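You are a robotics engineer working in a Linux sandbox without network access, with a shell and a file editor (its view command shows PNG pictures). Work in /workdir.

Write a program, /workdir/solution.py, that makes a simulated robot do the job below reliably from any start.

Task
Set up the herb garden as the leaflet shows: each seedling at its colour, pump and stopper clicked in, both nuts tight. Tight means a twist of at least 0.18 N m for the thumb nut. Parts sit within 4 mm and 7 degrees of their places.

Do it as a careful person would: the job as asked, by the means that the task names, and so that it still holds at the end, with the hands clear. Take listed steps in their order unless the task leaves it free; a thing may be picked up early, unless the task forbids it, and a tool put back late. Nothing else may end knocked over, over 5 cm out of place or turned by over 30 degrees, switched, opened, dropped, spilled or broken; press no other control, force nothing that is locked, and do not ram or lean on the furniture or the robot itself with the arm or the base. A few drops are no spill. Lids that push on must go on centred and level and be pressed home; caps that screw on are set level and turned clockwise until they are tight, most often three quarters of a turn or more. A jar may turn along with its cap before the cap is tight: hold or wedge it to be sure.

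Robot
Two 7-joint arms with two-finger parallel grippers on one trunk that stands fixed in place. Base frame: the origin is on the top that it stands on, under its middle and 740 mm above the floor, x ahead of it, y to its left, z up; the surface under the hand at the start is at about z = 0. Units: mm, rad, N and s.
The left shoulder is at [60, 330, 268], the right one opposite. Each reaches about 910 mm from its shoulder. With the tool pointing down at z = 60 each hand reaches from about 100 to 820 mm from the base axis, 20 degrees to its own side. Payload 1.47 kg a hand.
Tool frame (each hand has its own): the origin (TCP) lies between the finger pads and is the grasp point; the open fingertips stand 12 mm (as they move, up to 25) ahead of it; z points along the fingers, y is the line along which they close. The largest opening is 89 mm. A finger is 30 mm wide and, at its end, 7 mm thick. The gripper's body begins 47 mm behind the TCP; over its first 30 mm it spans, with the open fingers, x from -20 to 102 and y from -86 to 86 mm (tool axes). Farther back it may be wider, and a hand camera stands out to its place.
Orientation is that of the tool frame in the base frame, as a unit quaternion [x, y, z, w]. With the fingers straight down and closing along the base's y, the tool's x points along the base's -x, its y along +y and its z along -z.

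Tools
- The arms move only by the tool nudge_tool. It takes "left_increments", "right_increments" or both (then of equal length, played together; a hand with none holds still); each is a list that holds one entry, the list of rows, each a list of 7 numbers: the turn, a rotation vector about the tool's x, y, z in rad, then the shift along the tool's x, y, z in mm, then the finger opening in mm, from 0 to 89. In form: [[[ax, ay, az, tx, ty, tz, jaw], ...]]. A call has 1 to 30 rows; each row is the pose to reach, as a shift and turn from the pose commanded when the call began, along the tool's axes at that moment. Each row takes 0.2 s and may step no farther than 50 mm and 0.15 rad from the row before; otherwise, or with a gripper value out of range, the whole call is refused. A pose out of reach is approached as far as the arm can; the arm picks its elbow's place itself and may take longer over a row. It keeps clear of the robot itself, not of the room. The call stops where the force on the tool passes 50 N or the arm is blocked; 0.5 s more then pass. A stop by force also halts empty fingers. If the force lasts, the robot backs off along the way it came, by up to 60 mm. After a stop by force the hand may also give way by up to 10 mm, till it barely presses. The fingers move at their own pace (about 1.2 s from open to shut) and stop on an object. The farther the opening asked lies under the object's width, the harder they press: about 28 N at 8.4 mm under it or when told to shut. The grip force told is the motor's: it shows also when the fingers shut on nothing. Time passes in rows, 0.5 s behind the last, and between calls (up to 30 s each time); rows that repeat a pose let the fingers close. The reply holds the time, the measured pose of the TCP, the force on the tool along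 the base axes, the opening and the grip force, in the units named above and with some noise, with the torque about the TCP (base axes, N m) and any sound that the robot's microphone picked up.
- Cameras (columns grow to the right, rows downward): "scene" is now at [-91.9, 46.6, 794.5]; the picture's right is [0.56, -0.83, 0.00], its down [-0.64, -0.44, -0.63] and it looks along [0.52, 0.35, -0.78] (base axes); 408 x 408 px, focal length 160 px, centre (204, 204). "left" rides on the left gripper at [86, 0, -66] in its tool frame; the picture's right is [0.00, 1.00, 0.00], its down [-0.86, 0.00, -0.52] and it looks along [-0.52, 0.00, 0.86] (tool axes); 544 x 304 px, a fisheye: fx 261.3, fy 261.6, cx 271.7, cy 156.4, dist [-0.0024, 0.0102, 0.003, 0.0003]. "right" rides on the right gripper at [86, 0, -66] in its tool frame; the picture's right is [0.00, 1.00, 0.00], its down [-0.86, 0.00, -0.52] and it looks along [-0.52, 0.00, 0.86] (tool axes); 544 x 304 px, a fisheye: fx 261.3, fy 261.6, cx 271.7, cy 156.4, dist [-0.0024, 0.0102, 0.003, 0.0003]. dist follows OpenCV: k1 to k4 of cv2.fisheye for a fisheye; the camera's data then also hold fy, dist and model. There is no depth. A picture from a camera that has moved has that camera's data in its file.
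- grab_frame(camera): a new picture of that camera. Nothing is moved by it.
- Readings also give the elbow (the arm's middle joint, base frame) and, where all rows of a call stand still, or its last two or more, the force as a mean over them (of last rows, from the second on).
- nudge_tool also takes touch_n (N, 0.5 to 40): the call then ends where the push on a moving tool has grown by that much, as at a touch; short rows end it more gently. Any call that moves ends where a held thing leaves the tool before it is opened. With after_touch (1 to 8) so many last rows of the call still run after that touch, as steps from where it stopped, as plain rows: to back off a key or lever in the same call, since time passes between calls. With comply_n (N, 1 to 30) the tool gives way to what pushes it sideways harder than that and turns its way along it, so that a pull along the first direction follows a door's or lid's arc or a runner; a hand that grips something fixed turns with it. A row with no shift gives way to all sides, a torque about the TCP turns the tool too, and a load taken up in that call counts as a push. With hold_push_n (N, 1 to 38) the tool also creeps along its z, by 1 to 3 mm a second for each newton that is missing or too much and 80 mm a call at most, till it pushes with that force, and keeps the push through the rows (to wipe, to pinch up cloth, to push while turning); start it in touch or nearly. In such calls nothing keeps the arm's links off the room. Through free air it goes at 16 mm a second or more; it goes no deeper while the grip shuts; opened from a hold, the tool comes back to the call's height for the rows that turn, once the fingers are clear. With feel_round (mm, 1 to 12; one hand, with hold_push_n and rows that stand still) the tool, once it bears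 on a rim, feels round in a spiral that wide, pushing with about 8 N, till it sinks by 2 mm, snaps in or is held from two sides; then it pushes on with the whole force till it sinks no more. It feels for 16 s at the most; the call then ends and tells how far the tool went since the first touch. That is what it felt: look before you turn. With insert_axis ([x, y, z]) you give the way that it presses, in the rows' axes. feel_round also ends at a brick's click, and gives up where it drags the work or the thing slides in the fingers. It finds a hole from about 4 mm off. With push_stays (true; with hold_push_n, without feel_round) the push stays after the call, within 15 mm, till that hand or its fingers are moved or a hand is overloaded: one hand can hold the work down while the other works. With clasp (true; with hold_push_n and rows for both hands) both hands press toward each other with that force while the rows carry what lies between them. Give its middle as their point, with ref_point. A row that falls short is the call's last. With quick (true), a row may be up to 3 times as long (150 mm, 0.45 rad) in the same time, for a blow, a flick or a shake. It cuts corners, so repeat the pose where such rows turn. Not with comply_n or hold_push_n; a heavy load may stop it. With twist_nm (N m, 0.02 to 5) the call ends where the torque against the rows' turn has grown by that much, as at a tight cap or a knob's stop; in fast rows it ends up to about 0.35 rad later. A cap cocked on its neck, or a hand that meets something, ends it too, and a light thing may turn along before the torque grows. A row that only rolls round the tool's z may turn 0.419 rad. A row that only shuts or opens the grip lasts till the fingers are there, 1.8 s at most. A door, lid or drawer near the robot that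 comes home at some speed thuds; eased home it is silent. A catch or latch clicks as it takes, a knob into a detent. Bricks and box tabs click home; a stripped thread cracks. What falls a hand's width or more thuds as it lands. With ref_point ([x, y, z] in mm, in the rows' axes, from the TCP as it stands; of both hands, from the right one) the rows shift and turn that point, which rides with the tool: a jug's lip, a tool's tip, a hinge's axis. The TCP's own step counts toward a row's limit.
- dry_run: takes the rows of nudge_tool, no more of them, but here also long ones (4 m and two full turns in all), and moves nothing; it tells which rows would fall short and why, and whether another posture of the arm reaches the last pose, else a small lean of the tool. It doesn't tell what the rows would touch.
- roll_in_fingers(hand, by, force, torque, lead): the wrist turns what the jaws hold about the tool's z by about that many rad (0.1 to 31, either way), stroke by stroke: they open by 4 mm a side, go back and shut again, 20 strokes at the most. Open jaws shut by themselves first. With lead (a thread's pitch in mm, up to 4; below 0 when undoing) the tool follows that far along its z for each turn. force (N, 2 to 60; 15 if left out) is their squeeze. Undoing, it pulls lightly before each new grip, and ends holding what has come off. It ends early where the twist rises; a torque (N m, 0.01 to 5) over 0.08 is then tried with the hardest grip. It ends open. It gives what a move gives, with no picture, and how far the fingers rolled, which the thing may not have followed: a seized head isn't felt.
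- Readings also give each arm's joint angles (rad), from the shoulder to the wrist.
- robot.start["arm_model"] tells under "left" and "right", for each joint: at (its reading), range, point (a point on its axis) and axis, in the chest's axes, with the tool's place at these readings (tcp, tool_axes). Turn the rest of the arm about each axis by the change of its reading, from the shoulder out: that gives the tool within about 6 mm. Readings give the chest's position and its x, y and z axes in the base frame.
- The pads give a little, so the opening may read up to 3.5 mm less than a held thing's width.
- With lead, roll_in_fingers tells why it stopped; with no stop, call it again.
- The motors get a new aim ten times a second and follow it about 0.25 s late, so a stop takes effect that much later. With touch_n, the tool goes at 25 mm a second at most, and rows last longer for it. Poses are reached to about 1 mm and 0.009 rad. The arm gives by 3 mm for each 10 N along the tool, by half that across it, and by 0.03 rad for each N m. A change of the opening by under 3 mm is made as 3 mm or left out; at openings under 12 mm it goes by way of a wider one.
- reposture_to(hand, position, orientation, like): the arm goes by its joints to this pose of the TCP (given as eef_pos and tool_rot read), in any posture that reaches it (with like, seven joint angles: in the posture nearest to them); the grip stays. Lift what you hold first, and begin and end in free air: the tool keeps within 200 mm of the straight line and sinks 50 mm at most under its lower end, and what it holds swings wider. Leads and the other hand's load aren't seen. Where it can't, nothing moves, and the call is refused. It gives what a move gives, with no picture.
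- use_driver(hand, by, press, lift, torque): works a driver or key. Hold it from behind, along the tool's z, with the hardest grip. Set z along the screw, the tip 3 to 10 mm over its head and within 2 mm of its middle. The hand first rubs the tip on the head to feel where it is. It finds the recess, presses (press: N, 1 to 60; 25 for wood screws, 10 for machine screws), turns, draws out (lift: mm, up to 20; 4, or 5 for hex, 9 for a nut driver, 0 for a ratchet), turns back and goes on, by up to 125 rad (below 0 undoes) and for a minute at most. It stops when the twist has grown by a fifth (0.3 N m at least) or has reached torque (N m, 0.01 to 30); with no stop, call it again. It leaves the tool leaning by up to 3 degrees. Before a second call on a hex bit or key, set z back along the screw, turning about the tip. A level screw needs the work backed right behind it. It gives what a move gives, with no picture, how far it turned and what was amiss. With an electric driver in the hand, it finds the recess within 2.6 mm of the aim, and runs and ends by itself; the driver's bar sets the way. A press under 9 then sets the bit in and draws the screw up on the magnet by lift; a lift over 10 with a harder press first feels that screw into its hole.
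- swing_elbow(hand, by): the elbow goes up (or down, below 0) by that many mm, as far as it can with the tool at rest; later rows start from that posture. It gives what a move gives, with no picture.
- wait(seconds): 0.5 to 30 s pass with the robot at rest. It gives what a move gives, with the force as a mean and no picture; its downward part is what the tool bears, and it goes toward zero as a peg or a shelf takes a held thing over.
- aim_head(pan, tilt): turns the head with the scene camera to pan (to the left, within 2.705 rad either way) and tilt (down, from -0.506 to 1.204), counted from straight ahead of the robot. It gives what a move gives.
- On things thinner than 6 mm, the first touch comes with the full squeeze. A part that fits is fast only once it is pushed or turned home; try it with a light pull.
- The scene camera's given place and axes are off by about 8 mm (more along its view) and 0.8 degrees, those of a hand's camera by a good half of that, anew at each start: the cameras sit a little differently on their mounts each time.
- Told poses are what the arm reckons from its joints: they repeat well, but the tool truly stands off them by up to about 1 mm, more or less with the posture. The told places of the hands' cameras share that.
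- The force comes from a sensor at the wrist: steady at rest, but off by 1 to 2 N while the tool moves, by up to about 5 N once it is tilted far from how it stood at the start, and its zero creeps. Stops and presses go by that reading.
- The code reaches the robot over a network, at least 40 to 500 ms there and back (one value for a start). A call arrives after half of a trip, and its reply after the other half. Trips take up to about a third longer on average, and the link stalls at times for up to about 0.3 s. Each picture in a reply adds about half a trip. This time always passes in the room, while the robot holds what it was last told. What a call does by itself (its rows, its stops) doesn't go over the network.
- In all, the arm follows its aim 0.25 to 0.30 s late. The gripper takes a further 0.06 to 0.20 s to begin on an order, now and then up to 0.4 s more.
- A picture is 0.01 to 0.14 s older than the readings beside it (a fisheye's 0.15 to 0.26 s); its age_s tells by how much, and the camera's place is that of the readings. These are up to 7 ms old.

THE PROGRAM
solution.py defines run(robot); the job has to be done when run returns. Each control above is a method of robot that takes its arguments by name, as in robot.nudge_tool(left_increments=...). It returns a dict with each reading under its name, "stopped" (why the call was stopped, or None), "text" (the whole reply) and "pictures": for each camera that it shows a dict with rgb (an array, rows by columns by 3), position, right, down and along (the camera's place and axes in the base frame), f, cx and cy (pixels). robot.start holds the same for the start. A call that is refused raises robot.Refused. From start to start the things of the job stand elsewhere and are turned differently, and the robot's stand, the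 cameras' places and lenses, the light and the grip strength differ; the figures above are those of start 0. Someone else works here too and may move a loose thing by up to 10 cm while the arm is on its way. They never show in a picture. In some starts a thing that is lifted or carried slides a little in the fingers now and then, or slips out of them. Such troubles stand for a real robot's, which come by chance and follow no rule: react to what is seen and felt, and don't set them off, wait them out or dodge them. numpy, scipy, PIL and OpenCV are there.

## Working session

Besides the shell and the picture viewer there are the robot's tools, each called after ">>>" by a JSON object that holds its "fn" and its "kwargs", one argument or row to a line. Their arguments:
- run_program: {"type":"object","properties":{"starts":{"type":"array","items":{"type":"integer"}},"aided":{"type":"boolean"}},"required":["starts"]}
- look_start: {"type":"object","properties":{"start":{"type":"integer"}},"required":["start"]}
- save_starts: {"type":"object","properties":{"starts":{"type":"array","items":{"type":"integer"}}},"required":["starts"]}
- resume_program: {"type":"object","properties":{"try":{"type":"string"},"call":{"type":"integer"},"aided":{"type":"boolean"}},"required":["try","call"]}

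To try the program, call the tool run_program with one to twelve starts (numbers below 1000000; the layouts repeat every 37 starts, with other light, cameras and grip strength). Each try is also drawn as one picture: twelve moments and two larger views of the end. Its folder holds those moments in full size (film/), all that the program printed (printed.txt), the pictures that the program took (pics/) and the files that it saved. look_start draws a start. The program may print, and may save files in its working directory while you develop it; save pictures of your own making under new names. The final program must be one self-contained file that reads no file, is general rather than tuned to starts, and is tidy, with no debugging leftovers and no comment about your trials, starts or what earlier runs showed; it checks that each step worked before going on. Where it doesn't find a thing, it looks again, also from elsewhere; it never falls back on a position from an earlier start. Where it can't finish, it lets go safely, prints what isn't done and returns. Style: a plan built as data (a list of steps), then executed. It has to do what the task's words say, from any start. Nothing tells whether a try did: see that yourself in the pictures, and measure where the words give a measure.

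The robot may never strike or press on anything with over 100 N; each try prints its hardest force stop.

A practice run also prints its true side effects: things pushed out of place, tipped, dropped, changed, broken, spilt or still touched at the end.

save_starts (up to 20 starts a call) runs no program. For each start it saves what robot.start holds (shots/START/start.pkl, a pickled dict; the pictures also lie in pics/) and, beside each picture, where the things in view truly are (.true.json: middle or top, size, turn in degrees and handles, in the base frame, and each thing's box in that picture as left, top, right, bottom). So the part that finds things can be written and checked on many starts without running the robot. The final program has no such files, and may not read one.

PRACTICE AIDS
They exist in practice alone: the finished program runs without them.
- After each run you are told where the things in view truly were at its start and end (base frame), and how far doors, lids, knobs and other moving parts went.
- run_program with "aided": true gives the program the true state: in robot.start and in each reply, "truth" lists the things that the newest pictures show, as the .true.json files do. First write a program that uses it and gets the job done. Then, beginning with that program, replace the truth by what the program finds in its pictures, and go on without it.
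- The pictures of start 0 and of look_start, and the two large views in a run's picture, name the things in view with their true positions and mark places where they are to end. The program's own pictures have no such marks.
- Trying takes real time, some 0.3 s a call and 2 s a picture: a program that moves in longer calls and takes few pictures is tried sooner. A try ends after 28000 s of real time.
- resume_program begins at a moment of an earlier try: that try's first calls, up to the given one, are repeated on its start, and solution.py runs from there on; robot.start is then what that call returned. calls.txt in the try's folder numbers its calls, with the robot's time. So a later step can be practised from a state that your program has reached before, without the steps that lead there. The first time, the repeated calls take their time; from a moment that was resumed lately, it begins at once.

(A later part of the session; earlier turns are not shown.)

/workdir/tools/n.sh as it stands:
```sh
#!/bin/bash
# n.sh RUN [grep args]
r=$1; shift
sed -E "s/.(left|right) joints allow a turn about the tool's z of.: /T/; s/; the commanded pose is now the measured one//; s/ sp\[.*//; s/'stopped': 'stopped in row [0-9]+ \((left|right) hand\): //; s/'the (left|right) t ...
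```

```bash
cd /workdir && tools/n.sh 018_start10 | cut -c1-170
```

```text
  84   168 STEP pump 38
  84   168 pick pump right c0.9 pitch 10 at [229.1 10.4 0.0]
  88   185 locate pump q0.91 n90 [-0.3 0.4 0.0] at [228.8 10.8 0.0] T[-0.8 -0.8 0.0]t0
  88   185 locate basket q0.96 n65 [-0.0 -0.6 0.0] at [101.5 55.8 0.0] T[-0.5 0.2 0.5]t0
  90   190 locate pump q0.84 n120 [-0.0 -0.1 0.0] at [228.8 10.8 0.0] T[-0.8 -0.8 0.0]t0
  93   197 gripped right p[228.3 12.9 43.7] F[-0.2 -0.4 0.5] M[0.05 -0.04 0.00] w33.9 g24.4 off[0.1 -0.0 -0.6] 
  99   208 load pump q0.66 n128 [-0.1 1.2 0.1][0.0 -0.2 -0.0] T[-0.6 -0.3 0.1]t0
  99   208 load pump q0.67 n131 [2.1 0.5 -5.1][-0.0 3.1 0.0] T[-0.6 -0.3 0.1]t0
  99   208 locate tank q0.74 n199 [-0.3 -0.8 0.0][0.0 0.0 -0.2] at [275.9 268.1 0.0] T[0.1 -0.1 0.0]t0
 101   212 load pump q0.69 n89 [-1.0 1.3 0.2][-0.0 0.4 0.0] T[-0.7 0.7 0.2]t0
 101   212 load pump q0.66 n98 [3.0 0.5 -5.4][-0.0 2.1 0.0] T[-0.7 0.7 0.2]t0
 101   212 locate tank q0.76 n162 [-0.0 -0.1 0.0] at [276.0 268.1 0.0] T[-0.0 -0.1 0.0]t0
 106   220 lowered right p[285.8 385.9 52.6] F[-0.1 -0.2 -0.7] M[0.04 -0.01 -0.01] w33.9 g24.6 off[-0.7 0.5 4.9] 
 107   221 press right p[285.9 386.2 52.7] F[-0.7 -3.2 3.0] M[0.03 0.03 0.00] w33.9 g24.6 off[-0.6 0.8 5.0] {T[2.443, -2.967]}
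 108   223 press right p[285.8 385.7 47.9] F[-0.9 1.1 2.6] M[0.05 0.09 0.00] w33.9 g24.6 off[-0.7 0.3 0.2] {T[2.443, -2.967], 'heard': 'snap'}
 108   223 eased right p[285.8 385.7 47.9] F[-0.9 1.1 2.6] M[0.05 0.09 0.00] w33.9 g24.6 off[-0.7 0.3 0.2] 
 112   229 locate tank q0.74 n144 [0.3 -0.2 0.0] at [276.3 268.4 0.0] T[-0.3 0.6 -0.0]t0
 112   229 locate pump q0.52 n78 [-0.7 -0.1 0.0] at [287.1 388.7 4.0] T[-1.1 -0.7 -0.0]t0
 112   229 STEP deck 41
 128   257 locate tank q0.87 n535 [1.0 1.0 0.0][0.0 0.0 0.2] at [275.4 269.5 0.0] T[0.6 -0.5 -0.0]t0
 128   257 pick deck left c5.5 pitch 20 at [338.9 557.5 14.7]
 133   265 locate deck q0.78 n514 [1.0 -1.0 -1.4][-0.6 0.3 -0.0] at [339.8 556.5 13.3] T[0.1 0.4 0.7]t0
 135   270 locate deck q0.75 n486 [-0.0 -0.1 0.4][0.1 -0.0 -0.0] at [339.8 556.4 13.7] T[0.2 0.5 0.3]t0
 138   277 gripped left p[335.9 598.1 56.2] F[-0.9 -0.4 1.5] M[0.05 0.28 0.02] w12.0 g26.9 off[-0.6 -0.2 0.1] 
 144   288 load deck q0.38 n548 [1.0 0.6 0.0][-0.0 -2.0 -0.0] T[-0.8 -1.1 -4.2]t1
 144   288 load deck q0.73 n536 [-0.1 -0.7 -4.3][0.0 0.7 0.0] T[-0.8 -1.1 -4.2]t1
 147   296 lowered left p[233.1 266.7 105.5] F[-0.8 -0.1 0.6] M[0.01 -0.14 -0.02] w12.0 g27.0 off[0.1 -0.7 -1.4] 
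 152   305 locate tank q0.87 n149 [-0.2 0.1 0.0] at [275.3 269.4 0.0] T[0.7 -0.4 -0.0]t0
 152   305 locate deck q0.64 n502 [-0.4 -1.2 0.0][0.0 0.0 -0.1] at [276.4 268.9 60.0] T[-0.4 -0.9 -0.0]t0
 152   305 STEP stopper 45
 152   305 pick stopper right c1.7 pitch 20 at [174.8 -41.9 0.0]
 162   323 locate stopper q0.86 n42 [-0.2 -0.6 0.0][0.0 0.0 -1.2] at [174.7 -42.5 0.0]
 162   323 locate sage q0.88 n94 [-0.3 0.7 -0.1] at [128.8 -134.1 0.8] T[-0.8 -0.9 -0.8]t0
 162   323 locate thyme q0.58 n79 [-0.5 0.2 0.6] at [115.6 -77.6 2.0] T[-1.6 -1.4 -2.0]t0
 162   323 locate basket q0.93 n85 [-0.2 -0.4 0.0] at [101.3 55.4 0.0] T[-0.3 0.6 0.5]t0
 164   328 locate stopper q0.89 n57 [0.3 -0.1 0.0][0.0 0.0 0.7] at [175.0 -42.5 0.0]
 167   334 gripped right p[179.6 -41.9 42.0] F[-0.3 -0.2 0.4] M[0.02 -0.04 -0.01] w8.1 g27.8 off[-0.1 -0.2 -0.1] 
 173   344 load stopper q0.36 n9 [-0.8 -0.0 0.3][-0.0 0.1 -0.0]
 173   344 load stopper q0.66 n9 [-3.7 0.5 2.2][-0.0 4.9 -0.0]
 173   344 locate deck q0.57 n66 [-0.4 -0.1 0.0][0.0 0.0 -0.4] at [276.5 268.5 60.0] T[-0.5 -0.5 -0.0]t0
 175   347 load stopper q0.73 n9 [0.6 0.0 -0.2][0.0 -0.1 0.0]
 175   347 load stopper q0.79 n16 [-3.1 0.3 -1.6][-0.1 16.2 -0.0]
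 175   347 locate deck q0.64 n54 [-0.4 -0.8 0.0][0.0 0.0 0.5] at [277.2 268.1 60.0] T[-1.2 -0.1 -0.0]t0
 180   355 lowered right p[287.7 384.5 108.0] F[-0.3 -0.5 1.0] M[0.04 -0.02 -0.01] w8.1 g27.8 off[0.6 -0.3 10.6] 
 181   362 felt right p[284.5 387.3 101.0] F[0.0 -0.3 1.8] M[0.11 -0.07 -0.03] w8.1 g27.8 off {SANK', T[2.793, -3.142], went: [-3.4, 2.1, -6.8], 'stopped in row 2 (right 
 182   364 press right p[284.7 388.0 100.4] F[-0.4 -1.3 4.8] M[0.05 -0.05 -0.02] w8.1 g27.5 off[-2.4 3.2 3.0] {T[2.793, -3.142]}
 183   365 press right p[284.8 388.2 100.2] F[-0.3 -1.9 8.1] M[0.06 -0.01 -0.02] w8.1 g27.8 off[-2.3 3.4 2.8] {T[2.793, -3.142]}
 184   366 press right p[284.8 388.5 100.2] F[-0.6 -2.9 11.1] M[0.08 -0.01 -0.02] w8.1 g28.0 off[-2.3 3.7 2.8] {T[2.793, -3.142]}
 185   368 press right p[284.8 388.4 100.1] F[-1.2 -5.0 15.8] M[0.08 -0.02 -0.02] w8.1 g27.7 off[-2.3 3.6 2.7] {T[2.793, -3.142]}
 186   369 press right p[284.9 388.1 99.8] F[-2.3 -7.1 18.5] M[0.23 -0.02 -0.02] w8.1 g27.6 off[-2.2 3.3 2.4] {T[2.967, -3.142], 'heard': 'snap'}
 191   375 eased right p[284.7 386.5 99.9] F[1.0 2.0 2.4] M[0.38 -0.10 -0.02] w8.1 g28.0 off[-2.4 1.7 2.5] 
 195   381 locate deck q0.42 n115 [0.1 2.5 0.0][0.0 0.0 -0.1] at [274.8 268.4 60.0] T[-0.8 -0.4 0.0]t0
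 195   381 locate stopper q0.92 n45 [0.4 0.3 0.0][0.0 0.0 1.1] at [286.0 389.5 57.0]
 195   381 STEP basket 47
 195   381 pick basket right c0.0 pitch 0 at [563.2 37.4 0.0]
 200   392 locate basket q0.97 n86 [0.6 -0.6 0.0] at [563.8 36.8 0.0] T[-0.8 -0.8 0.5]t0
 200   392 locate basket q0.97 n84 [0.6 0.2 0.0] at [600.1 -47.6 0.0] T[-0.1 -1.4 0.5]t0
 200   392 locate nut q0.69 n74 [1.4 -0.6 0.0] at [432.2 54.9 0.0] T[-1.2 -0.9 0.5]t0
 202   397 locate basket q0.83 n135 [0.0 0.2 0.0] at [563.8 37.0 0.0] T[-0.8 -1.0 0.5]t0
 205   403 gripped right p[563.9 37.0 64.4] F[-0.1 -0.2 0.3] M[0.04 0.00 0.00] w46.8 g18.7 off[0.1 0.0 -0.1] 
 210   412 load basket q0.83 n128 [-0.4 0.7 -0.0][-0.0 -0.1 -0.0] T[0.0 -0.3 0.0]t0
 210   412 load basket q0.83 n127 [-0.1 0.6 -0.2][-0.0 -0.4 -0.0] T[0.0 -0.3 0.0]t0
 210   412 locate deck q0.52 n367 [-0.6 -0.3 0.0][0.0 0.0 -0.2] at [275.0 267.7 60.0] T[-1.0 0.3 0.0]t0
 212   415 load basket q0.77 n126 [0.1 0.9 0.0][-0.0 -0.4 -0.0] T[-0.5 0.4 -0.0]t0
 212   415 load basket q0.78 n125 [1.3 0.6 -0.5][-0.0 -1.6 -0.0] T[-0.5 0.4 -0.0]t0
 212   415 locate deck q0.61 n358 [-0.3 0.2 0.0][0.0 0.0 0.1] at [274.8 267.5 60.0] T[-0.8 0.5 0.0]t0
 220   429 locate deck q0.57 n319 [0.1 -0.2 0.0][0.0 0.0 -0.1] at [275.0 267.6 60.0] T[-1.0 0.4 0.0]t0
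 220   429 locate basket q0.84 n87 [-1.2 1.0 0.0] at [265.1 171.2 26.0] T[-0.1 0.8 0.5]t0
 220   429 STEP basket 50
 220   429 pick basket right c1.1 pitch 10 at [383.2 -31.0 0.0]
 224   437 locate basket q0.88 n97 [-0.4 -1.3 0.0] at [382.8 -32.3 0.0] T[0.2 0.3 0.5]t0
 226   441 locate basket q0.91 n144 [0.7 -0.1 0.0] at [383.5 -32.4 0.0] T[-0.5 0.4 0.5]t0
 229   448 gripped right p[385.2 -31.3 66.4] F[-0.2 -0.2 0.0] M[0.04 -0.03 0.01] w47.9 g15.8 off[0.2 -0.3 -0.4] 
 234   456 load basket q0.89 n134 [0.3 0.0 -0.0][-0.0 -0.5 -0.0] T[-0.2 0.4 0.1]t1
 234   456 load basket q0.83 n135 [0.6 -0.3 -0.1][-0.0 -0.8 -0.0] T[-0.2 0.4 0.1]t1
 234   456 locate deck q0.56 n615 [0.5 0.9 0.0][0.0 0.0 0.1] at [274.2 268.2 60.0] T[-0.2 -0.2 0.0]t0
 236   459 load basket q0.70 n132 [0.4 0.2 0.0][-0.0 -0.3 -0.0] T[0.5 0.6 -0.0]t0
 236   459 load basket q0.62 n134 [3.3 -0.5 -1.2][-0.0 -2.9 -0.0] T[0.5 0.6 -0.0]t0
 236   459 locate deck q0.61 n632 [-0.1 0.3 0.0] at [273.9 268.1 60.0] T[0.1 -0.1 0.0]t0
 244   472 locate deck q0.64 n553 [-0.1 -0.2 0.0] at [274.0 268.0 60.0] Tt0
 244   472 locate basket q0.62 n90 [-0.4 -0.7 0.0] at [268.7 229.1 26.0] T[0.3 -0.1 0.5]t0
 244   472 STEP basket 54
 244   472 pick basket right c1.0 pitch 10 at [600.1 -47.6 0.0]
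 249   481 locate basket q0.90 n97 [-0.1 -1.2 0.0] at [599.9 -48.8 0.0] T[0.1 -0.2 0.5]t0
 251   485 locate basket q0.91 n143 [0.2 -0.2 0.0] at [600.1 -49.0 0.0] T[-0.1 0.0 0.5]t0
 254   492 gripped right p[602.1 -48.0 67.3] F[-0.3 -0.3 0.6] M[0.06 -0.05 0.00] w47.6 g16.1 off[0.5 -0.4 0.5] 
 259   501 load basket q0.82 n137 [-0.3 -0.2 -0.1][-0.0 -0.6 -0.0] T[-0.5 -0.1 -0.2]t1
 259   501 load basket q0.84 n137 [0.4 -0.3 -0.4][-0.0 -1.3 -0.0] T[-0.5 -0.1 -0.2]t1
 259   501 locate deck q0.59 n537 [0.2 -0.1 0.0] at [274.2 268.2 60.0] T[-0.2 -0.2 0.0]t0
 261   504 load basket q0.64 n136 [0.4 0.3 0.0][-0.0 -0.4 -0.0] T[-0.4 0.5 0.6]t1
 261   504 load basket q0.66 n135 [2.1 0.4 -0.8][-0.0 -1.4 -0.0] T[-0.4 0.5 0.6]t1
 261   504 locate deck q0.65 n550 [-0.0 0.1 0.0] at [274.0 268.2 60.0] T[-0.0 -0.2 0.0]t0
 269   518 locate deck q0.69 n486 [-0.3 0.1 0.0] at [273.9 268.0 60.0] T[0.1 0.0 0.0]t0
 269   518 locate basket q0.54 n89 [-0.4 0.2 0.0] at [274.0 286.0 26.0] T[0.0 0.0 0.5]t0
 269   518 STEP basket 57
 269   518 pick basket left c1.4 pitch 10 at [101.3 55.4 0.0]
 284   546 locate basket q0.90 n88 [-0.1 0.9 0.0] at [101.2 56.3 0.0] T[-0.2 -0.3 0.5]t0
 286   551 locate basket q0.70 n125 [0.0 -0.7 0.0] at [101.2 55.6 0.0] T[-0.2 0.4 0.5]t0
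 289   557 gripped left p[99.9 53.7 66.8] F[0.2 -0.9 0.6] M[0.14 0.01 0.02] w47.3 g18.0 off[-0.3 -0.1 0.0] 
 295   570 load basket q0.72 n128 [0.3 -0.5 -0.0][-0.0 -0.2 0.0] T[0.9 -0.4 -0.0]t0
 295   570 load basket q0.78 n125 [-0.0 -0.4 0.5][-0.0 -0.6 0.0] T[0.9 -0.4 -0.0]t0
 295   570 locate deck q0.84 n327 [0.1 -0.4 0.0][0.0 0.0 0.2] at [274.3 268.1 60.0] T[-0.3 -0.1 0.0]t0
 297   573 load basket q0.68 n120 [0.6 -0.2 -0.0][-0.0 -0.5 0.0] T[0.7 -0.1 -0.1]t0
 297   573 load basket q0.71 n119 [0.5 -0.4 0.4][-0.0 -0.8 0.0] T[0.7 -0.1 -0.1]t0
 297   573 locate deck q0.85 n363 [0.1 -0.2 0.0] at [274.6 268.1 60.0] T[-0.6 -0.1 0.0]t0
 305   587 locate deck q0.89 n379 [0.1 0.3 0.0] at [274.3 268.3 60.0] T[-0.3 -0.3 0.0]t0
 305   587 locate basket q0.60 n87 [-0.3 -0.0 0.0] at [278.8 344.0 26.0] T[0.2 0.0 0.5]t0
 305   587 STEP basil 60
 305   587 pick basil left c1.0 pitch 10 at [310.4 -266.2 0.8]
 311   598 locate basil q0.72 n103 [0.3 -1.1 0.0] at [310.6 -267.4 0.8] T[-1.6 -0.6 -0.8]t0
 311   598 locate mint q0.80 n97 [-0.4 -1.1 -0.2] at [398.8 -226.2 1.2] T[-0.8 -0.8 -1.2]t0
 313   602 locate basil q0.73 n128 [-0.3 -0.1 -0.5] at [310.3 -267.4 0.4] T[-1.3 -0.6 -0.4]t0
 316   609 gripped left p[311.4 -269.6 78.9] F[0.2 -0.9 0.8] M[0.12 -0.01 -0.01] w32.5 g17.5 off[-0.0 -0.2 0.7] 
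 321   619 load basil q0.75 n134 [0.2 0.5 0.0] T[-0.3 1.1 -0.9]t1
 321   619 load basil q0.79 n133 [-0.8 0.5 1.7][0.0 -0.7 0.0] T[-0.3 1.1 -0.9]t1
 321   619 locate deck q0.82 n372 [0.9 -0.2 0.0] at [274.6 269.1 60.0] T[-0.6 -1.1 0.0]t0
 323   622 load basil q0.62 n134 [-0.2 0.1 0.1][-0.0 0.4 -0.0] T[0.6 0.6 0.0]t1
 323   622 load basil q0.64 n136 [-1.1 0.0 -0.2][-0.0 1.7 -0.0] T[0.6 0.6 0.0]t1
 323   622 locate deck q0.84 n372 [-0.2 -0.2 0.0] at [274.7 268.9 60.0] T[-0.7 -0.9 0.0]t0
 329   635 lowered left p[265.8 169.2 107.7] F[-0.1 -0.5 1.0] M[0.10 -0.04 -0.01] w32.5 g17.9 off[-0.1 -0.6 0.2] 
 333   642 locate deck q0.81 n352 [0.0 0.3 0.0][0.0 0.0 0.1] at [274.3 269.0 60.0] T[-0.3 -1.0 0.0]t0
 333   642 locate basil q0.79 n39 [0.1 0.2 -0.0] at [263.6 171.4 29.0] T[-0.6 -0.4 0.0]t0
 333   642 STEP thyme 63
 333   642 pick thyme right c1.1 pitch 10 at [115.6 -77.6 2.0]
 343   660 locate thyme q0.71 n90 [-0.2 -1.0 -0.0] at [115.4 -78.6 2.0] T[-1.4 -0.4 -2.0]t0
 343   660 locate sage q0.80 n81 [-0.2 -1.1 0.3] at [128.5 -135.2 1.1] T[-0.5 0.2 -1.1]t0
 345   665 locate thyme q0.70 n122 [0.1 -0.1 0.5] at [115.4 -78.7 2.4] T[-1.4 -0.3 -2.4]t0
 348   672 gripped right p[115.7 -76.3 79.6] F[-0.2 -0.2 0.1] M[0.05 -0.05 0.00] w32.5 g17.6 off[-0.4 0.2 -0.7] 
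 354   682 load thyme q0.71 n119 [0.2 0.4 -0.0][-0.0 -0.4 -0.0] T[0.6 -0.3 -1.9]t0
 354   682 load thyme q0.70 n121 [2.3 0.4 -3.4][0.0 0.3 0.0] T[0.6 -0.3 -1.9]t0
 354   682 locate deck q0.64 n280 [-1.4 -0.6 0.0][0.0 0.0 -0.2] at [274.8 267.5 60.0] T[-0.8 0.5 0.0]t0
 356   686 load thyme q0.56 n122 [-0.5 0.6 -0.1] T[0.6 0.2 -2.0]t1
 356   686 load thyme q0.63 n123 [0.4 0.5 -4.0][0.0 2.7 0.0] T[0.6 0.2 -2.0]t1
 356   686 locate deck q0.76 n276 [0.0 0.1 0.0] at [274.7 267.6 60.0] T[-0.7 0.4 0.0]t0
 360   696 lowered right p[269.5 230.1 108.5] F[-0.5 -0.8 1.1] M[0.06 -0.06 -0.01] w32.5 g17.4 off[0.4 -0.2 2.3] 
 364   702 locate deck q0.61 n281 [0.1 0.1 0.0] at [274.6 267.6 60.0] T[-0.6 0.4 0.0]t0
 364   702 locate thyme q0.84 n37 [1.3 0.6 0.0] at [269.5 226.6 29.0] T[-0.5 0.4 0.0]t0
 364   702 STEP mint 66
 364   702 pick mint right c1.0 pitch 0 at [398.8 -226.2 1.2]
 369   711 locate mint q0.76 n81 [-0.0 -0.1 0.3] at [398.8 -226.4 1.6] T[-0.8 -0.6 -1.6]t0
 369   711 locate nut q0.80 n74 [-0.5 -1.2 0.0] at [469.0 -167.8 0.0] T[-0.0 -0.2 0.5]t0
 371   716 locate mint q0.83 n114 [-0.0 -0.4 -0.7] at [398.8 -226.7 0.9] T[-0.8 -0.3 -0.9]t0
 374   723 gripped right p[398.5 -226.6 76.2] F[-0.1 -0.4 0.3] M[0.06 0.00 0.00] w32.5 g17.9 off[-0.3 0.1 -0.3] 
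 379   732 load mint q0.69 n114 [0.7 0.1 -0.0] T[0.3 -0.2 -0.5]t0
 379   732 load mint q0.66 n112 [0.0 0.3 2.0][0.0 -0.8 -0.0] T[0.3 -0.2 -0.5]t0
 379   732 locate deck q0.77 n369 [0.9 0.9 0.0][0.0 0.0 0.1] at [273.8 268.6 60.0] T[0.2 -0.6 0.0]t0
 381   735 load mint q0.47 n116 [0.0 -0.4 -0.0][-0.0 0.1 0.0] T[0.1 -0.1 -1.6]t0
 381   735 load mint q0.48 n118 [-0.3 -0.4 -1.2][-0.0 1.5 0.0] T[0.1 -0.1 -1.6]t0
 381   735 locate deck q0.76 n392 [-0.1 -0.4 0.0] at [274.2 268.5 60.0] T[-0.2 -0.5 0.0]t0
 387   748 lowered right p[273.6 287.1 105.3] F[-0.1 -0.5 0.5] M[0.04 -0.01 0.00] w32.5 g17.7 off[-0.1 0.3 1.0] 
 391   755 locate deck q0.76 n382 [0.1 -0.2 0.0] at [274.4 268.6 60.0] T[-0.4 -0.6 0.0]t0
 391   755 locate mint q0.59 n37 [-0.8 -1.1 0.0] at [275.2 287.4 29.0] T[-1.2 -0.4 0.0]t0
 391   755 STEP sage 69
 391   755 pick sage left c1.5 pitch 10 at [128.5 -135.2 1.1]
 408   785 locate sage q0.76 n92 [0.5 1.2 0.5] at [129.1 -134.0 1.6] T[-1.1 -1.0 -1.6]t0
 410   789 locate sage q0.80 n129 [-0.1 -0.4 -0.6] at [129.0 -134.4 1.0] T[-1.0 -0.6 -1.0]t0
 413   797 gripped left p[131.1 -134.8 78.8] F[-0.3 -1.0 1.1] M[0.16 -0.09 -0.03] w32.5 g17.9 off[-0.1 -0.9 -0.0] 
 419   806 load sage q0.68 n133 [0.0 -0.2 0.1][0.0 0.5 -0.0] T[1.2 0.4 -1.1]t0
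 419   806 load sage q0.68 n134 [-0.7 -0.1 0.5][0.0 1.0 -0.0] T[1.2 0.4 -1.1]t0
 419   806 locate deck q0.79 n367 [0.1 0.3 0.0][0.0 0.0 0.2] at [274.1 268.7 60.0] T[-0.1 -0.7 0.0]t0
 421   809 load sage q0.60 n134 [-0.7 -0.1 -0.0][0.0 0.4 -0.0] T[1.0 0.3 -1.6]t0
 421   809 load sage q0.62 n135 [-1.7 -0.0 -0.4][0.0 2.1 -0.0] T[1.0 0.3 -1.6]t0
 421   809 locate deck q0.84 n384 [0.0 -0.5 0.0] at [274.6 268.7 60.0] T[-0.6 -0.7 0.0]t0
 427   822 lowered left p[282.3 344.9 107.9] F[0.0 -0.9 0.9] M[0.14 -0.03 -0.03] w32.5 g18.2 off[1.1 0.1 1.1] 
 431   828 locate deck q0.75 n374 [0.1 -0.0 0.0] at [274.6 268.8 60.0] T[-0.6 -0.8 0.0]t0
 431   828 locate sage q0.64 n38 [0.1 -0.5 -0.0] at [279.1 345.2 29.0] T[0.9 -0.2 0.0]t0
 431   828 STEP post 72
 431   828 pick post left c0.0 pitch 0 at [200.2 672.0 6.0]
 436   836 locate post q0.74 n72 [-0.1 0.5 0.0][0.0 0.0 1.4] at [199.8 672.3 6.0] T[0.2 -0.3 0.0]t0
 436   836 locate post q0.71 n58 [-0.0 0.4 0.0][0.0 0.0 0.6] at [253.8 706.6 6.0] T[1.2 -0.6 0.0]t0
 438   841 locate post q0.59 n103 [0.1 -0.3 0.0][0.0 0.0 0.1] at [200.1 672.1 6.0] T[-0.1 -0.1 0.0]t0
 441   849 gripped left p[199.7 671.4 189.4] F[-0.2 -1.1 0.9] M[0.18 -0.06 0.00] w16.0 g23.1 off[-0.4 -0.7 0.6] 
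 447   859 load post q0.53 n46 [1.6 -0.3 0.0][0.0 -0.2 0.0] T[0.6 -0.3 -0.3]t0
 447   859 load post q0.57 n35 [-12.9 -0.1 6.8][-0.0 2.8 -0.0] T[0.6 -0.3 -0.3]t0
 447   859 locate tank q0.83 n205 [-0.1 -1.3 0.0] at [274.8 269.1 -0.0] T[1.2 -0.1 0.0]t0
 449   862 load post q0.51 n48 [1.5 -0.2 0.0][0.0 -0.1 0.0] T[0.4 -1.0 0.4]t0
 449   862 load post q0.50 n51 [-3.7 -0.3 -2.4][-0.0 2.6 -0.0] T[0.4 -1.0 0.4]t0
 449   862 locate tank q0.80 n210 [0.1 -0.5 0.0] at [275.3 269.1 -0.0] T[0.7 -0.1 0.0]t0
 454   876 lowered left p[262.2 105.3 189.4] F[0.5 -0.3 0.9] M[0.24 -0.19 -0.02] w16.0 g23.6 off[0.3 -0.5 -0.0] 
 456   878 lowered left p[261.8 105.5 189.4] F[-0.1 -1.3 1.3] M[0.21 -0.06 -0.01] w16.0 g23.1 off[-0.1 -0.3 -0.0] 
 460   885 locate tank q0.80 n205 [-0.2 0.3 0.0] at [274.9 269.0 -0.0] T[1.1 0.0 0.0]t0
 460   885 locate post q0.66 n66 [0.4 -0.1 0.0][0.0 0.0 -0.1] at [261.3 105.5 6.0] T[-0.3 -0.5 0.0]t0
 460   885 STEP post 73
 460   885 pick post left c0.1 pitch 0 at [253.8 706.6 6.0]
 465   894 locate post q0.71 n71 [0.3 -1.0 -0.0][0.0 0.0 -1.0] at [254.6 705.9 6.0] T[-0.6 0.1 0.0]t0
 467   898 locate post q0.71 n102 [0.1 0.1 0.0][0.0 0.0 -0.5] at [254.6 706.0 6.0] T[-0.6 -0.0 0.0]t0
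 470   907 gripped left p[254.8 705.5 188.4] F[-0.5 -1.3 1.0] M[0.16 -0.06 0.00] w16.0 g24.6 off[0.2 -0.5 -0.4] 
 474   915 load post q0.68 n43 [0.8 0.3 0.0][-0.0 -0.1 0.0] T[0.2 1.1 0.1]t0
 474   915 load post q0.60 n45 [-11.7 -0.3 -2.7][0.0 5.0 -0.0] T[0.2 1.1 0.1]t0
 474   915 locate tank q0.87 n117 [0.8 0.3 0.0][0.0 0.0 -0.1] at [274.7 269.8 -0.0] T[1.3 -0.8 0.0]t0
 476   918 load post q0.69 n43 [0.8 0.4 0.0] T[0.4 1.3 -0.3]t1
 476   918 load post q0.62 n46 [-3.5 -0.3 -3.2][0.0 2.7 -0.0] T[0.4 1.3 -0.3]t1
 476   918 locate tank q0.91 n120 [-0.4 0.1 0.0][0.0 0.0 -0.1] at [274.6 269.4 -0.0] T[1.4 -0.4 0.0]t0
 483   934 lowered left p[289.7 433.2 188.7] F[-0.1 -1.0 1.2] M[0.16 -0.06 -0.02] w16.0 g24.7 off[0.1 -0.0 0.3] 
 486   938 lowered left p[289.5 433.1 188.7] F[0.1 -1.0 1.2] M[0.14 -0.07 -0.01] w16.0 g24.7 off[-0.1 -0.1 0.3] 
 490   945 locate tank q0.88 n145 [-0.2 -0.1 0.0][0.0 0.0 0.2] at [274.7 269.2 -0.0] T[1.3 -0.2 0.0]t0
 490   945 locate post q0.78 n68 [0.1 0.5 -0.0][0.0 0.0 -0.2] at [289.1 432.4 6.0] T[0.9 -0.4 0.0]t0
 490   945 STEP lamp 75
 504   970 locate tank q0.86 n357 [-0.1 -0.9 0.0][0.0 0.0 -0.2] at [275.6 269.0 -0.0] T[0.4 -0.0 0.0]t0
 504   970 pick lamp right c0.1 pitch 0 at [416.2 280.1 12.1]
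 508   976 locate lamp q0.92 n253 [-0.0 -1.1 1.4][-0.7 -0.4 -0.2] at [417.3 280.0 13.5] T[-1.2 -0.9 0.5]t0
 508   976 locate nut q0.69 n53 [-1.0 0.8 0.0] at [431.2 55.8 0.0] T[-0.2 -1.8 0.5]t0
 510   981 locate lamp q0.84 n223 [-0.6 0.2 -1.5][1.8 0.8 0.0] at [417.1 279.4 12.0] T[-1.3 -0.5 2.0]t0
 513   988 gripped right p[417.5 279.5 37.9] F[0.2 0.0 0.3] M[0.13 0.02 -0.01] w46.5 g25.1 off[-0.2 -0.0 0.3] 
 518   995 load lamp q0.55 n128 [-0.2 0.7 -0.0][0.0 1.1 -0.0] T[0.4 0.5 2.0]t1
 518   995 load lamp q0.57 n125 [5.8 0.6 0.8][0.0 0.7 -0.0] T[0.4 0.5 2.0]t1
 524  1009 lowered right p[275.7 268.6 220.1] F[-0.2 -0.2 -1.0] M[0.03 -0.01 0.00] w46.5 g25.3 off[-0.1 -0.4 -1.8] 
 529  1017 locate tank q0.74 n126 [-0.5 -0.7 0.0][0.0 0.0 -0.1] at [276.2 268.4 -0.0] T[-0.2 0.6 0.0]t0
 529  1017 locate lamp q0.90 n249 [-3.1 0.6 0.0][0.0 0.0 -0.2] at [277.2 271.5 196.0] T[-1.2 -2.5 0.0]t0
 529  1017 STEP nut 78
 529  1017 pick nut left c0.1 pitch 0 at [469.0 -167.8 0.0]
 546  1047 locate nut q0.79 n98 [0.5 -0.0 0.0] at [469.5 -167.8 0.0] T[-0.5 -0.2 0.5]t0
 548  1051 locate nut q0.72 n136 [0.0 -0.1 0.0] at [469.5 -168.0 0.0] T[-0.5 -0.0 0.5]t0
 551  1057 gripped left p[469.6 -168.1 28.2] F[0.0 -1.4 0.9] M[0.20 -0.04 -0.03] w27.7 g26.6 off[0.1 -0.1 -0.2] 
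 557  1066 load nut q0.46 n110 [-1.1 -0.2 0.0][-0.0 0.7 0.0] T[0.2 -0.2 -0.8]t0
 557  1066 load nut q0.69 n114 [4.2 -0.3 -4.0][0.0 -0.8 -0.0] T[0.2 -0.2 -0.8]t0
 557  1066 locate lamp q0.81 n98 [4.1 -0.6 0.0][0.0 0.0 0.3] at [276.2 267.4 196.0] T[-0.2 1.6 0.0]t0
 559  1069 load nut q0.51 n109 [-0.4 0.0 0.0][0.0 -0.4 -0.0] T[-0.3 -0.8 -0.6]t0
 559  1069 load nut q0.67 n115 [4.2 -0.2 -4.3][0.0 -0.8 -0.0] T[-0.3 -0.8 -0.6]t0
 559  1069 locate lamp q0.68 n94 [0.7 0.4 0.0] at [276.5 266.7 196.0] T[-0.5 2.3 0.0]t0
 559  1069 locate stud q0.69 n39 [-0.8 -1.3 0.0] at [289.7 431.0 212.0]
 564  1079 lowered left p[290.1 431.7 244.5] F[0.0 -1.5 1.0] M[0.23 -0.01 -0.02] w27.7 g26.3 off[0.3 0.7 0.3] 
 566  1082 pick nut left c0.1 pitch 0 at [289.7 431.0 216.0]
 569  1086 locate nut q0.81 n97 [1.0 -0.0 0.0] at [290.1 432.0 216.0] T[-0.1 0.0 -0.5]t0
 571  1090 locate nut q0.71 n136 [0.3 -0.2 0.0] at [290.5 432.2 216.0] T[-0.5 -0.2 -0.5]t0
 574  1157 rolled left p[290.5 434.0 242.8] F[-0.3 -1.3 0.7] M[0.21 -0.07 -0.02] w41.2 g0.1 off[0.0 1.8 -1.6] {'fingers rolled': 14.992, 'strokes': 7} [ 0.36 -1.   -0.57 
 575  1210 rolled left p[288.8 433.7 241.4] F[-0.2 -1.2 0.7] M[0.19 -0.05 -0.03] w41.2 g0.1 off[-1.7 1.5 -3.0] {'fingers rolled': 14.992, 'strokes': 6} [ 1.04 -1.54 -0.78
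 576  1257 rolled left p[289.0 433.8 240.4] F[0.1 -1.2 0.7] M[0.18 -0.01 -0.02] w40.3 g0.1 off[-1.5 1.6 -4.0] {'stopped': 'the twist at the wrist rose to the torque asked
 577  1258 regrip left p[289.0 433.8 240.4] F[0.2 -1.3 0.9] M[0.19 0.02 -0.03] w26.9 g22.8 off[-1.5 1.6 -4.0] 
 578  1260 twisted left p[289.1 433.9 240.4] F[0.0 -1.4 0.9] M[0.20 -0.04 0.02] w26.9 g23.1 off[-1.4 1.7 -4.0] {the torque grew by the amount asked', T[2.443, -6.283], 's
 579  1261 twisted left p[289.1 433.9 240.4] F[0.0 -1.5 1.0] M[0.18 -0.03 0.01] w26.9 g22.5 off[-1.4 1.7 -4.0] {T[2.443, -6.283]} [ 0.4  -1.03 -0.61  2.63 -0.51  1.45 -1.
 583  1267 locate lamp q0.81 n84 [-0.9 -0.4 0.0][0.0 0.0 0.1] at [277.0 268.8 196.0] T[-1.0 -0.8 0.0]t0
 583  1267 locate nut q0.66 n109 [-1.5 -0.7 0.0] at [290.2 431.5 212.0] T[-0.2 0.5 -2.5]t0
 583  1267 STEP nut 81
 583  1267 pick nut right c0.2 pitch 0 at [431.2 55.8 0.0]
 593  1287 locate nut q0.73 n92 [-0.1 -1.2 0.0] at [431.1 54.6 0.0] T[-0.1 -0.6 0.5]t0
 595  1291 locate nut q0.62 n127 [0.5 -0.2 0.0] at [431.6 54.4 0.0] T[-0.6 -0.4 0.5]t0
 598  1298 gripped right p[431.2 54.6 28.1] F[-0.2 -0.1 0.5] M[0.02 -0.03 -0.01] w26.9 g27.7 off[-0.4 0.2 -0.3] 
 603  1308 load nut q0.55 n80 [0.6 -0.4 0.0][0.0 0.3 -0.0] T[0.8 -0.3 0.4]t0
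 603  1308 load nut q0.59 n76 [6.2 -0.2 -4.3][-0.0 -2.2 -0.0] T[0.8 -0.3 0.4]t0
 603  1308 locate lamp q0.93 n90 [0.8 -0.8 0.0][0.0 0.0 -0.4] at [276.1 268.1 196.0] T[-0.1 -0.1 0.0]t0
 605  1310 load nut q0.53 n90 [0.3 -0.3 0.0][0.0 0.3 -0.0] T[0.0 -0.3 -0.3]t0
 605  1310 load nut q0.61 n87 [4.4 -0.3 -3.1][-0.0 -1.4 -0.0] T[0.0 -0.3 -0.3]t0
 605  1310 locate lamp q0.88 n62 [0.4 0.3 0.0][0.0 0.0 -0.1] at [276.4 267.7 196.0] T[-0.4 0.3 0.0]t0
 605  1310 locate stud q0.60 n37 [-0.3 1.7 0.0] at [262.3 104.6 212.0]
 610  1320 lowered right p[262.6 104.7 243.9] F[-0.1 0.2 0.5] M[0.02 0.01 -0.01] w26.9 g27.4 off[0.3 -0.0 -0.2] 
 612  1324 pick nut right c0.1 pitch 0 at [262.3 104.6 216.0]
 615  1327 locate nut q0.72 n93 [1.1 0.0 0.0] at [262.1 105.6 216.0] T[-1.1 -0.6 -0.5]t0
 617  1331 locate nut q0.54 n127 [-0.2 0.2 0.0] at [262.0 105.3 216.0] T[-1.0 -0.3 -0.5]t0
 620  1398 rolled right p[262.2 106.0 241.2] F[0.2 -0.4 0.3] M[0.07 0.04 -0.02] w39.5 g0.0 off[0.2 0.7 -3.2] {'fingers rolled': 14.992, 'strokes': 6} [ 0.69  0.03  0.45  
 621  1460 rolled right p[261.0 105.6 238.6] F[0.2 -0.6 0.5] M[0.10 0.03 -0.01] w39.5 g0.1 off[-1.0 0.3 -5.8] {'fingers rolled': 14.992, 'strokes': 6} [ 0.61  0.03  0.53 
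 622  1498 rolled right p[260.5 106.1 237.3] F[0.3 -0.3 0.4] M[0.07 0.05 0.00] w40.0 g0.0 off[-1.5 0.8 -7.1] {'stopped': 'the twist at the wrist rose to the torque asked 
 623  1500 regrip right p[260.5 106.1 237.3] F[0.1 -0.4 0.6] M[0.06 0.03 0.00] w27.7 g25.2 off[-1.5 0.8 -7.1] 
 624  1501 twisted right p[260.5 106.1 237.3] F[0.2 -0.1 0.8] M[0.05 0.05 -0.08] w27.7 g25.0 off[-1.5 0.8 -7.1] {the torque grew by the amount asked', T[1.222, -4.712], '
 625  1502 twisted right p[260.4 106.2 237.3] F[0.2 0.1 0.7] M[0.03 0.02 -0.08] w27.7 g25.2 off[-1.6 0.9 -7.1] {T[1.222, -4.712]} [ 0.62  0.04  0.54  1.97 -0.03  1.14  1.
 629  1508 locate lamp q0.80 n300 [0.2 1.4 0.0][0.0 0.0 0.6] at [277.4 268.1 196.0] T[-0.4 -0.1 0.0]t0
 629  1508 locate nut q0.70 n103 [0.5 2.3 0.0] at [262.6 105.0 212.0] T[-0.6 0.0 -2.5]t0
```

```bash
cd /workdir && tools/n.sh 018_start15 -E "STEP|TROUBLE|pick|lowered|felt|eased|touched|locate tank" | cut -c1-150 | head -120; cat runs/018_start15/printed.txt | tail -12
```

```text
  87   164 STEP pump 41
  87   164 pick pump left c3.7 pitch 30 at [165.9 -111.6 16.8]
 113   240 lowered left p[246.4 -80.3 35.5] F[-0.5 -0.2 0.2] M[0.07 -0.06 -0.05] w34.0 g24.6 off[0.3 -0.1 0.2] 
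 115   244 pick pump right c0.8 pitch 10 at [244.3 -72.0 0.0]
 136   287 locate tank q0.61 n176 [0.2 1.3 0.0][0.0 0.0 -0.2] at [304.2 185.6 0.0] T[-0.2 -0.6 -0.0]t0
 138   291 locate tank q0.43 n182 [-0.6 1.5 0.0][0.0 0.0 -0.4] at [305.6 186.2 0.0] T[-1.6 -1.2 -0.0]t0
 143   298 lowered right p[306.7 67.9 53.9] F[-0.1 -1.0 -0.3] M[0.05 -0.03 0.02] w33.6 g24.3 off[0.2 -0.2 5.4] 
 149   306 eased right p[306.2 67.5 48.4] F[1.3 2.2 1.4] M[0.06 -0.06 -0.03] w33.6 g24.8 off[-0.3 -0.6 -0.1] 
 153   312 locate tank q0.72 n176 [-0.6 -2.6 0.0][0.0 0.0 0.5] at [303.0 186.8 0.0] T[-0.0 -0.8 -0.0]t0
 153   312 STEP deck 60
 164   332 locate tank q0.79 n438 [0.5 -0.6 0.0] at [302.5 186.3 0.0] T[0.5 -0.3 -0.0]t0
 164   332 pick deck left c1.2 pitch 10 at [311.7 446.9 14.0]
 185   368 lowered left p[344.5 185.2 111.4] F[-0.5 -0.3 -1.8] M[0.05 -0.14 -0.01] w12.0 g28.0 off[0.4 0.1 9.8] 
 186   376 felt left p[343.5 188.7 100.6] F[-1.1 0.1 0.1] M[-0.13 -0.15 -0.06] w12.0 g27.6 off {SANK', T[2.269, -4.014], went: [-2.1, 4.0, -9.8], 'sto
 187   377 lowered left p[343.6 188.7 100.9] F[-0.5 -0.2 -1.7] M[0.05 -0.13 0.00] w12.0 g27.5 off[0.1 0.0 -0.7] 
 192   385 locate tank q0.93 n120 [-0.5 -2.7 0.0][0.0 0.0 0.2] at [299.7 186.8 0.0] T[0.3 1.2 -0.0]t0
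 192   385 STEP stopper 64
 192   385 pick stopper left c0.9 pitch 10 at [352.2 -63.2 0.0]
 213   420 lowered left p[303.0 64.0 98.7] F[-0.3 -0.1 0.0] M[0.03 -0.05 0.00] w8.0 g28.5 off[0.4 -0.3 1.3] 
 218   426 eased left p[301.3 65.3 97.4] F[0.2 -1.9 3.0] M[0.12 -0.11 -0.03] w8.0 g27.7 off[-1.3 1.0 -0.0] 
 222   433 STEP basket 65
 222   433 pick basket right c0.1 pitch 0 at [521.9 -178.2 0.0]
 251   487 STEP basket 70
 251   487 pick basket left c1.0 pitch 10 at [348.1 -160.5 0.0]
 286   548 STEP basket 74
 286   548 pick basket left c0.9 pitch 10 at [437.6 -152.3 0.0]
 312   592 STEP basket 77
 312   592 pick basket right c0.5 pitch 0 at [491.8 -310.5 0.0]
 342   644 STEP basil 80
 342   644 pick basil right c1.1 pitch 10 at [349.2 -254.9 3.3]
 364   685 lowered right p[300.5 287.5 106.1] F[-0.5 -0.5 0.5] M[0.07 -0.04 0.03] w32.4 g17.5 off[0.5 -0.1 -0.9] 
 368   691 STEP thyme 83
 368   691 pick thyme left c1.1 pitch 10 at [242.9 -254.4 2.2]
 402   754 lowered left p[300.9 227.6 106.0] F[-0.8 -0.2 -0.4] M[0.04 -0.11 0.00] w32.4 g18.2 off[0.3 -0.2 -1.3] 
 406   761 STEP mint 86
 406   761 pick mint right c1.0 pitch 10 at [352.2 -338.4 1.6]
 432   810 lowered right p[301.2 173.6 107.8] F[-0.4 -0.3 0.8] M[0.04 -0.09 0.04] w32.4 g17.9 off[0.3 0.6 0.8] 
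 436   816 STEP sage 89
 436   816 pick sage right c2.9 pitch 30 at [182.7 -294.0 1.2]
 457   855 lowered right p[304.5 118.7 109.0] F[-0.7 -0.7 0.4] M[0.04 -0.06 0.07] w32.4 g17.7 off[0.1 0.0 0.8] 
 461   861 STEP post 91
 461   861 pick post left c0.2 pitch 0 at [330.6 590.9 6.0]
 482   901 locate tank q0.91 n107 [-0.5 1.4 0.0][0.0 0.0 -0.3] at [298.5 188.0 -0.0] T[0.5 -0.0 0.0]t0
 484   903 locate tank q0.93 n111 [-0.1 -0.1 0.0][0.0 0.0 -0.1] at [298.4 188.2 -0.0] T[0.6 -0.2 0.0]t0
 490   917 lowered left p[296.4 352.1 196.5] F[0.1 -0.9 -0.9] M[0.04 -0.20 0.02] w16.0 g23.2 off[0.3 -0.1 7.7] 
 493   922 lowered left p[296.3 352.1 188.8] F[-0.8 -0.3 -0.5] M[0.05 -0.13 0.01] w16.0 g23.4 off[0.2 -0.1 0.0] 
 497   928 locate tank q0.85 n141 [-0.2 0.2 0.0][0.0 0.0 0.2] at [298.6 188.3 -0.0] T[0.4 -0.3 0.0]t0
 497   928 STEP post 93
 497   928 pick post left c0.0 pitch 0 at [385.7 557.9 6.0]
 512   956 locate tank q0.86 n162 [0.6 0.2 0.0] at [298.8 187.7 -0.0] T[0.2 0.3 0.0]t0
 514   958 locate tank q0.90 n167 [-0.4 0.1 -0.0] at [298.9 188.2 -0.0] T[0.1 -0.2 0.0]t0
 521   974 lowered left p[303.0 25.4 189.6] F[-0.4 -0.6 0.0] M[0.01 -0.18 0.00] w16.0 g24.4 off[0.5 0.3 -0.1] 
 524   978 lowered left p[302.9 25.6 189.6] F[-0.7 -0.2 -0.1] M[-0.05 -0.14 0.01] w16.0 g24.5 off[0.4 0.5 -0.1] 
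 528   984 locate tank q0.76 n162 [0.6 -1.1 -0.0][0.0 0.0 0.2] at [297.8 187.6 -0.0] T[1.2 0.4 0.0]t0
 528   984 STEP lamp 95
 540  1007 locate tank q0.85 n347 [-1.2 1.0 -0.0][0.0 0.0 -0.3] at [298.7 188.7 -0.0] T[0.3 -0.7 0.0]t0
 540  1007 TROUBLE no hand can take the lamp to its place
 551  1033 locate tank q0.82 n330 [0.3 -0.5 0.0][0.0 0.0 -0.1] at [298.2 188.5 -0.0] T[0.8 -0.5 0.0]t0
 551  1033 TROUBLE no hand can take the lamp to its place
 557  1044 locate tank q0.83 n330 [0.2 -0.0 0.0] at [298.2 188.3 -0.0] T[0.8 -0.3 0.0]t0
 557  1044 TROUBLE no hand can take the lamp to its place
 563  1055 locate tank q0.84 n328 [0.1 0.1 0.0] at [298.3 188.2 -0.0] T[0.7 -0.2 0.0]t0
 563  1055 TROUBLE no hand can take the lamp to its place
 569  1066 locate tank q0.84 n325 [-0.1 0.1 0.0] at [298.5 188.3 0.0] T[0.5 -0.3 0.0]t0
 569  1066 TROUBLE no hand can take the lamp to its place
 575  1077 locate tank q0.83 n327 [-0.1 -0.1 0.0] at [298.4 188.4 0.0] T[0.6 -0.4 0.0]t0
 575  1077 TROUBLE no hand can take the lamp to its place
 581  1088 locate tank q0.84 n327 [0.2 0.1 0.0] at [298.4 188.2 0.0] T[0.6 -0.2 0.0]t0
 581  1088 TROUBLE no hand can take the lamp to its place
 587  1099 locate tank q0.84 n329 [0.0 -0.2 0.0] at [298.3 188.2 0.0] T[0.7 -0.2 0.0]t0
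 587  1099 TROUBLE no hand can take the lamp to its place
lamp: no hand can take the lamp to its place
lamp: no hand can take the lamp to its place
lamp: no hand can take the lamp to its place
lamp: no hand can take the lamp to its place
lamp: no hand can take the lamp to its place
lamp: no hand can take the lamp to its place
lamp: no hand can take the lamp to its place
lamp: no hand can take the lamp to its place
GAVE UP no hand can take the lamp to its place
```

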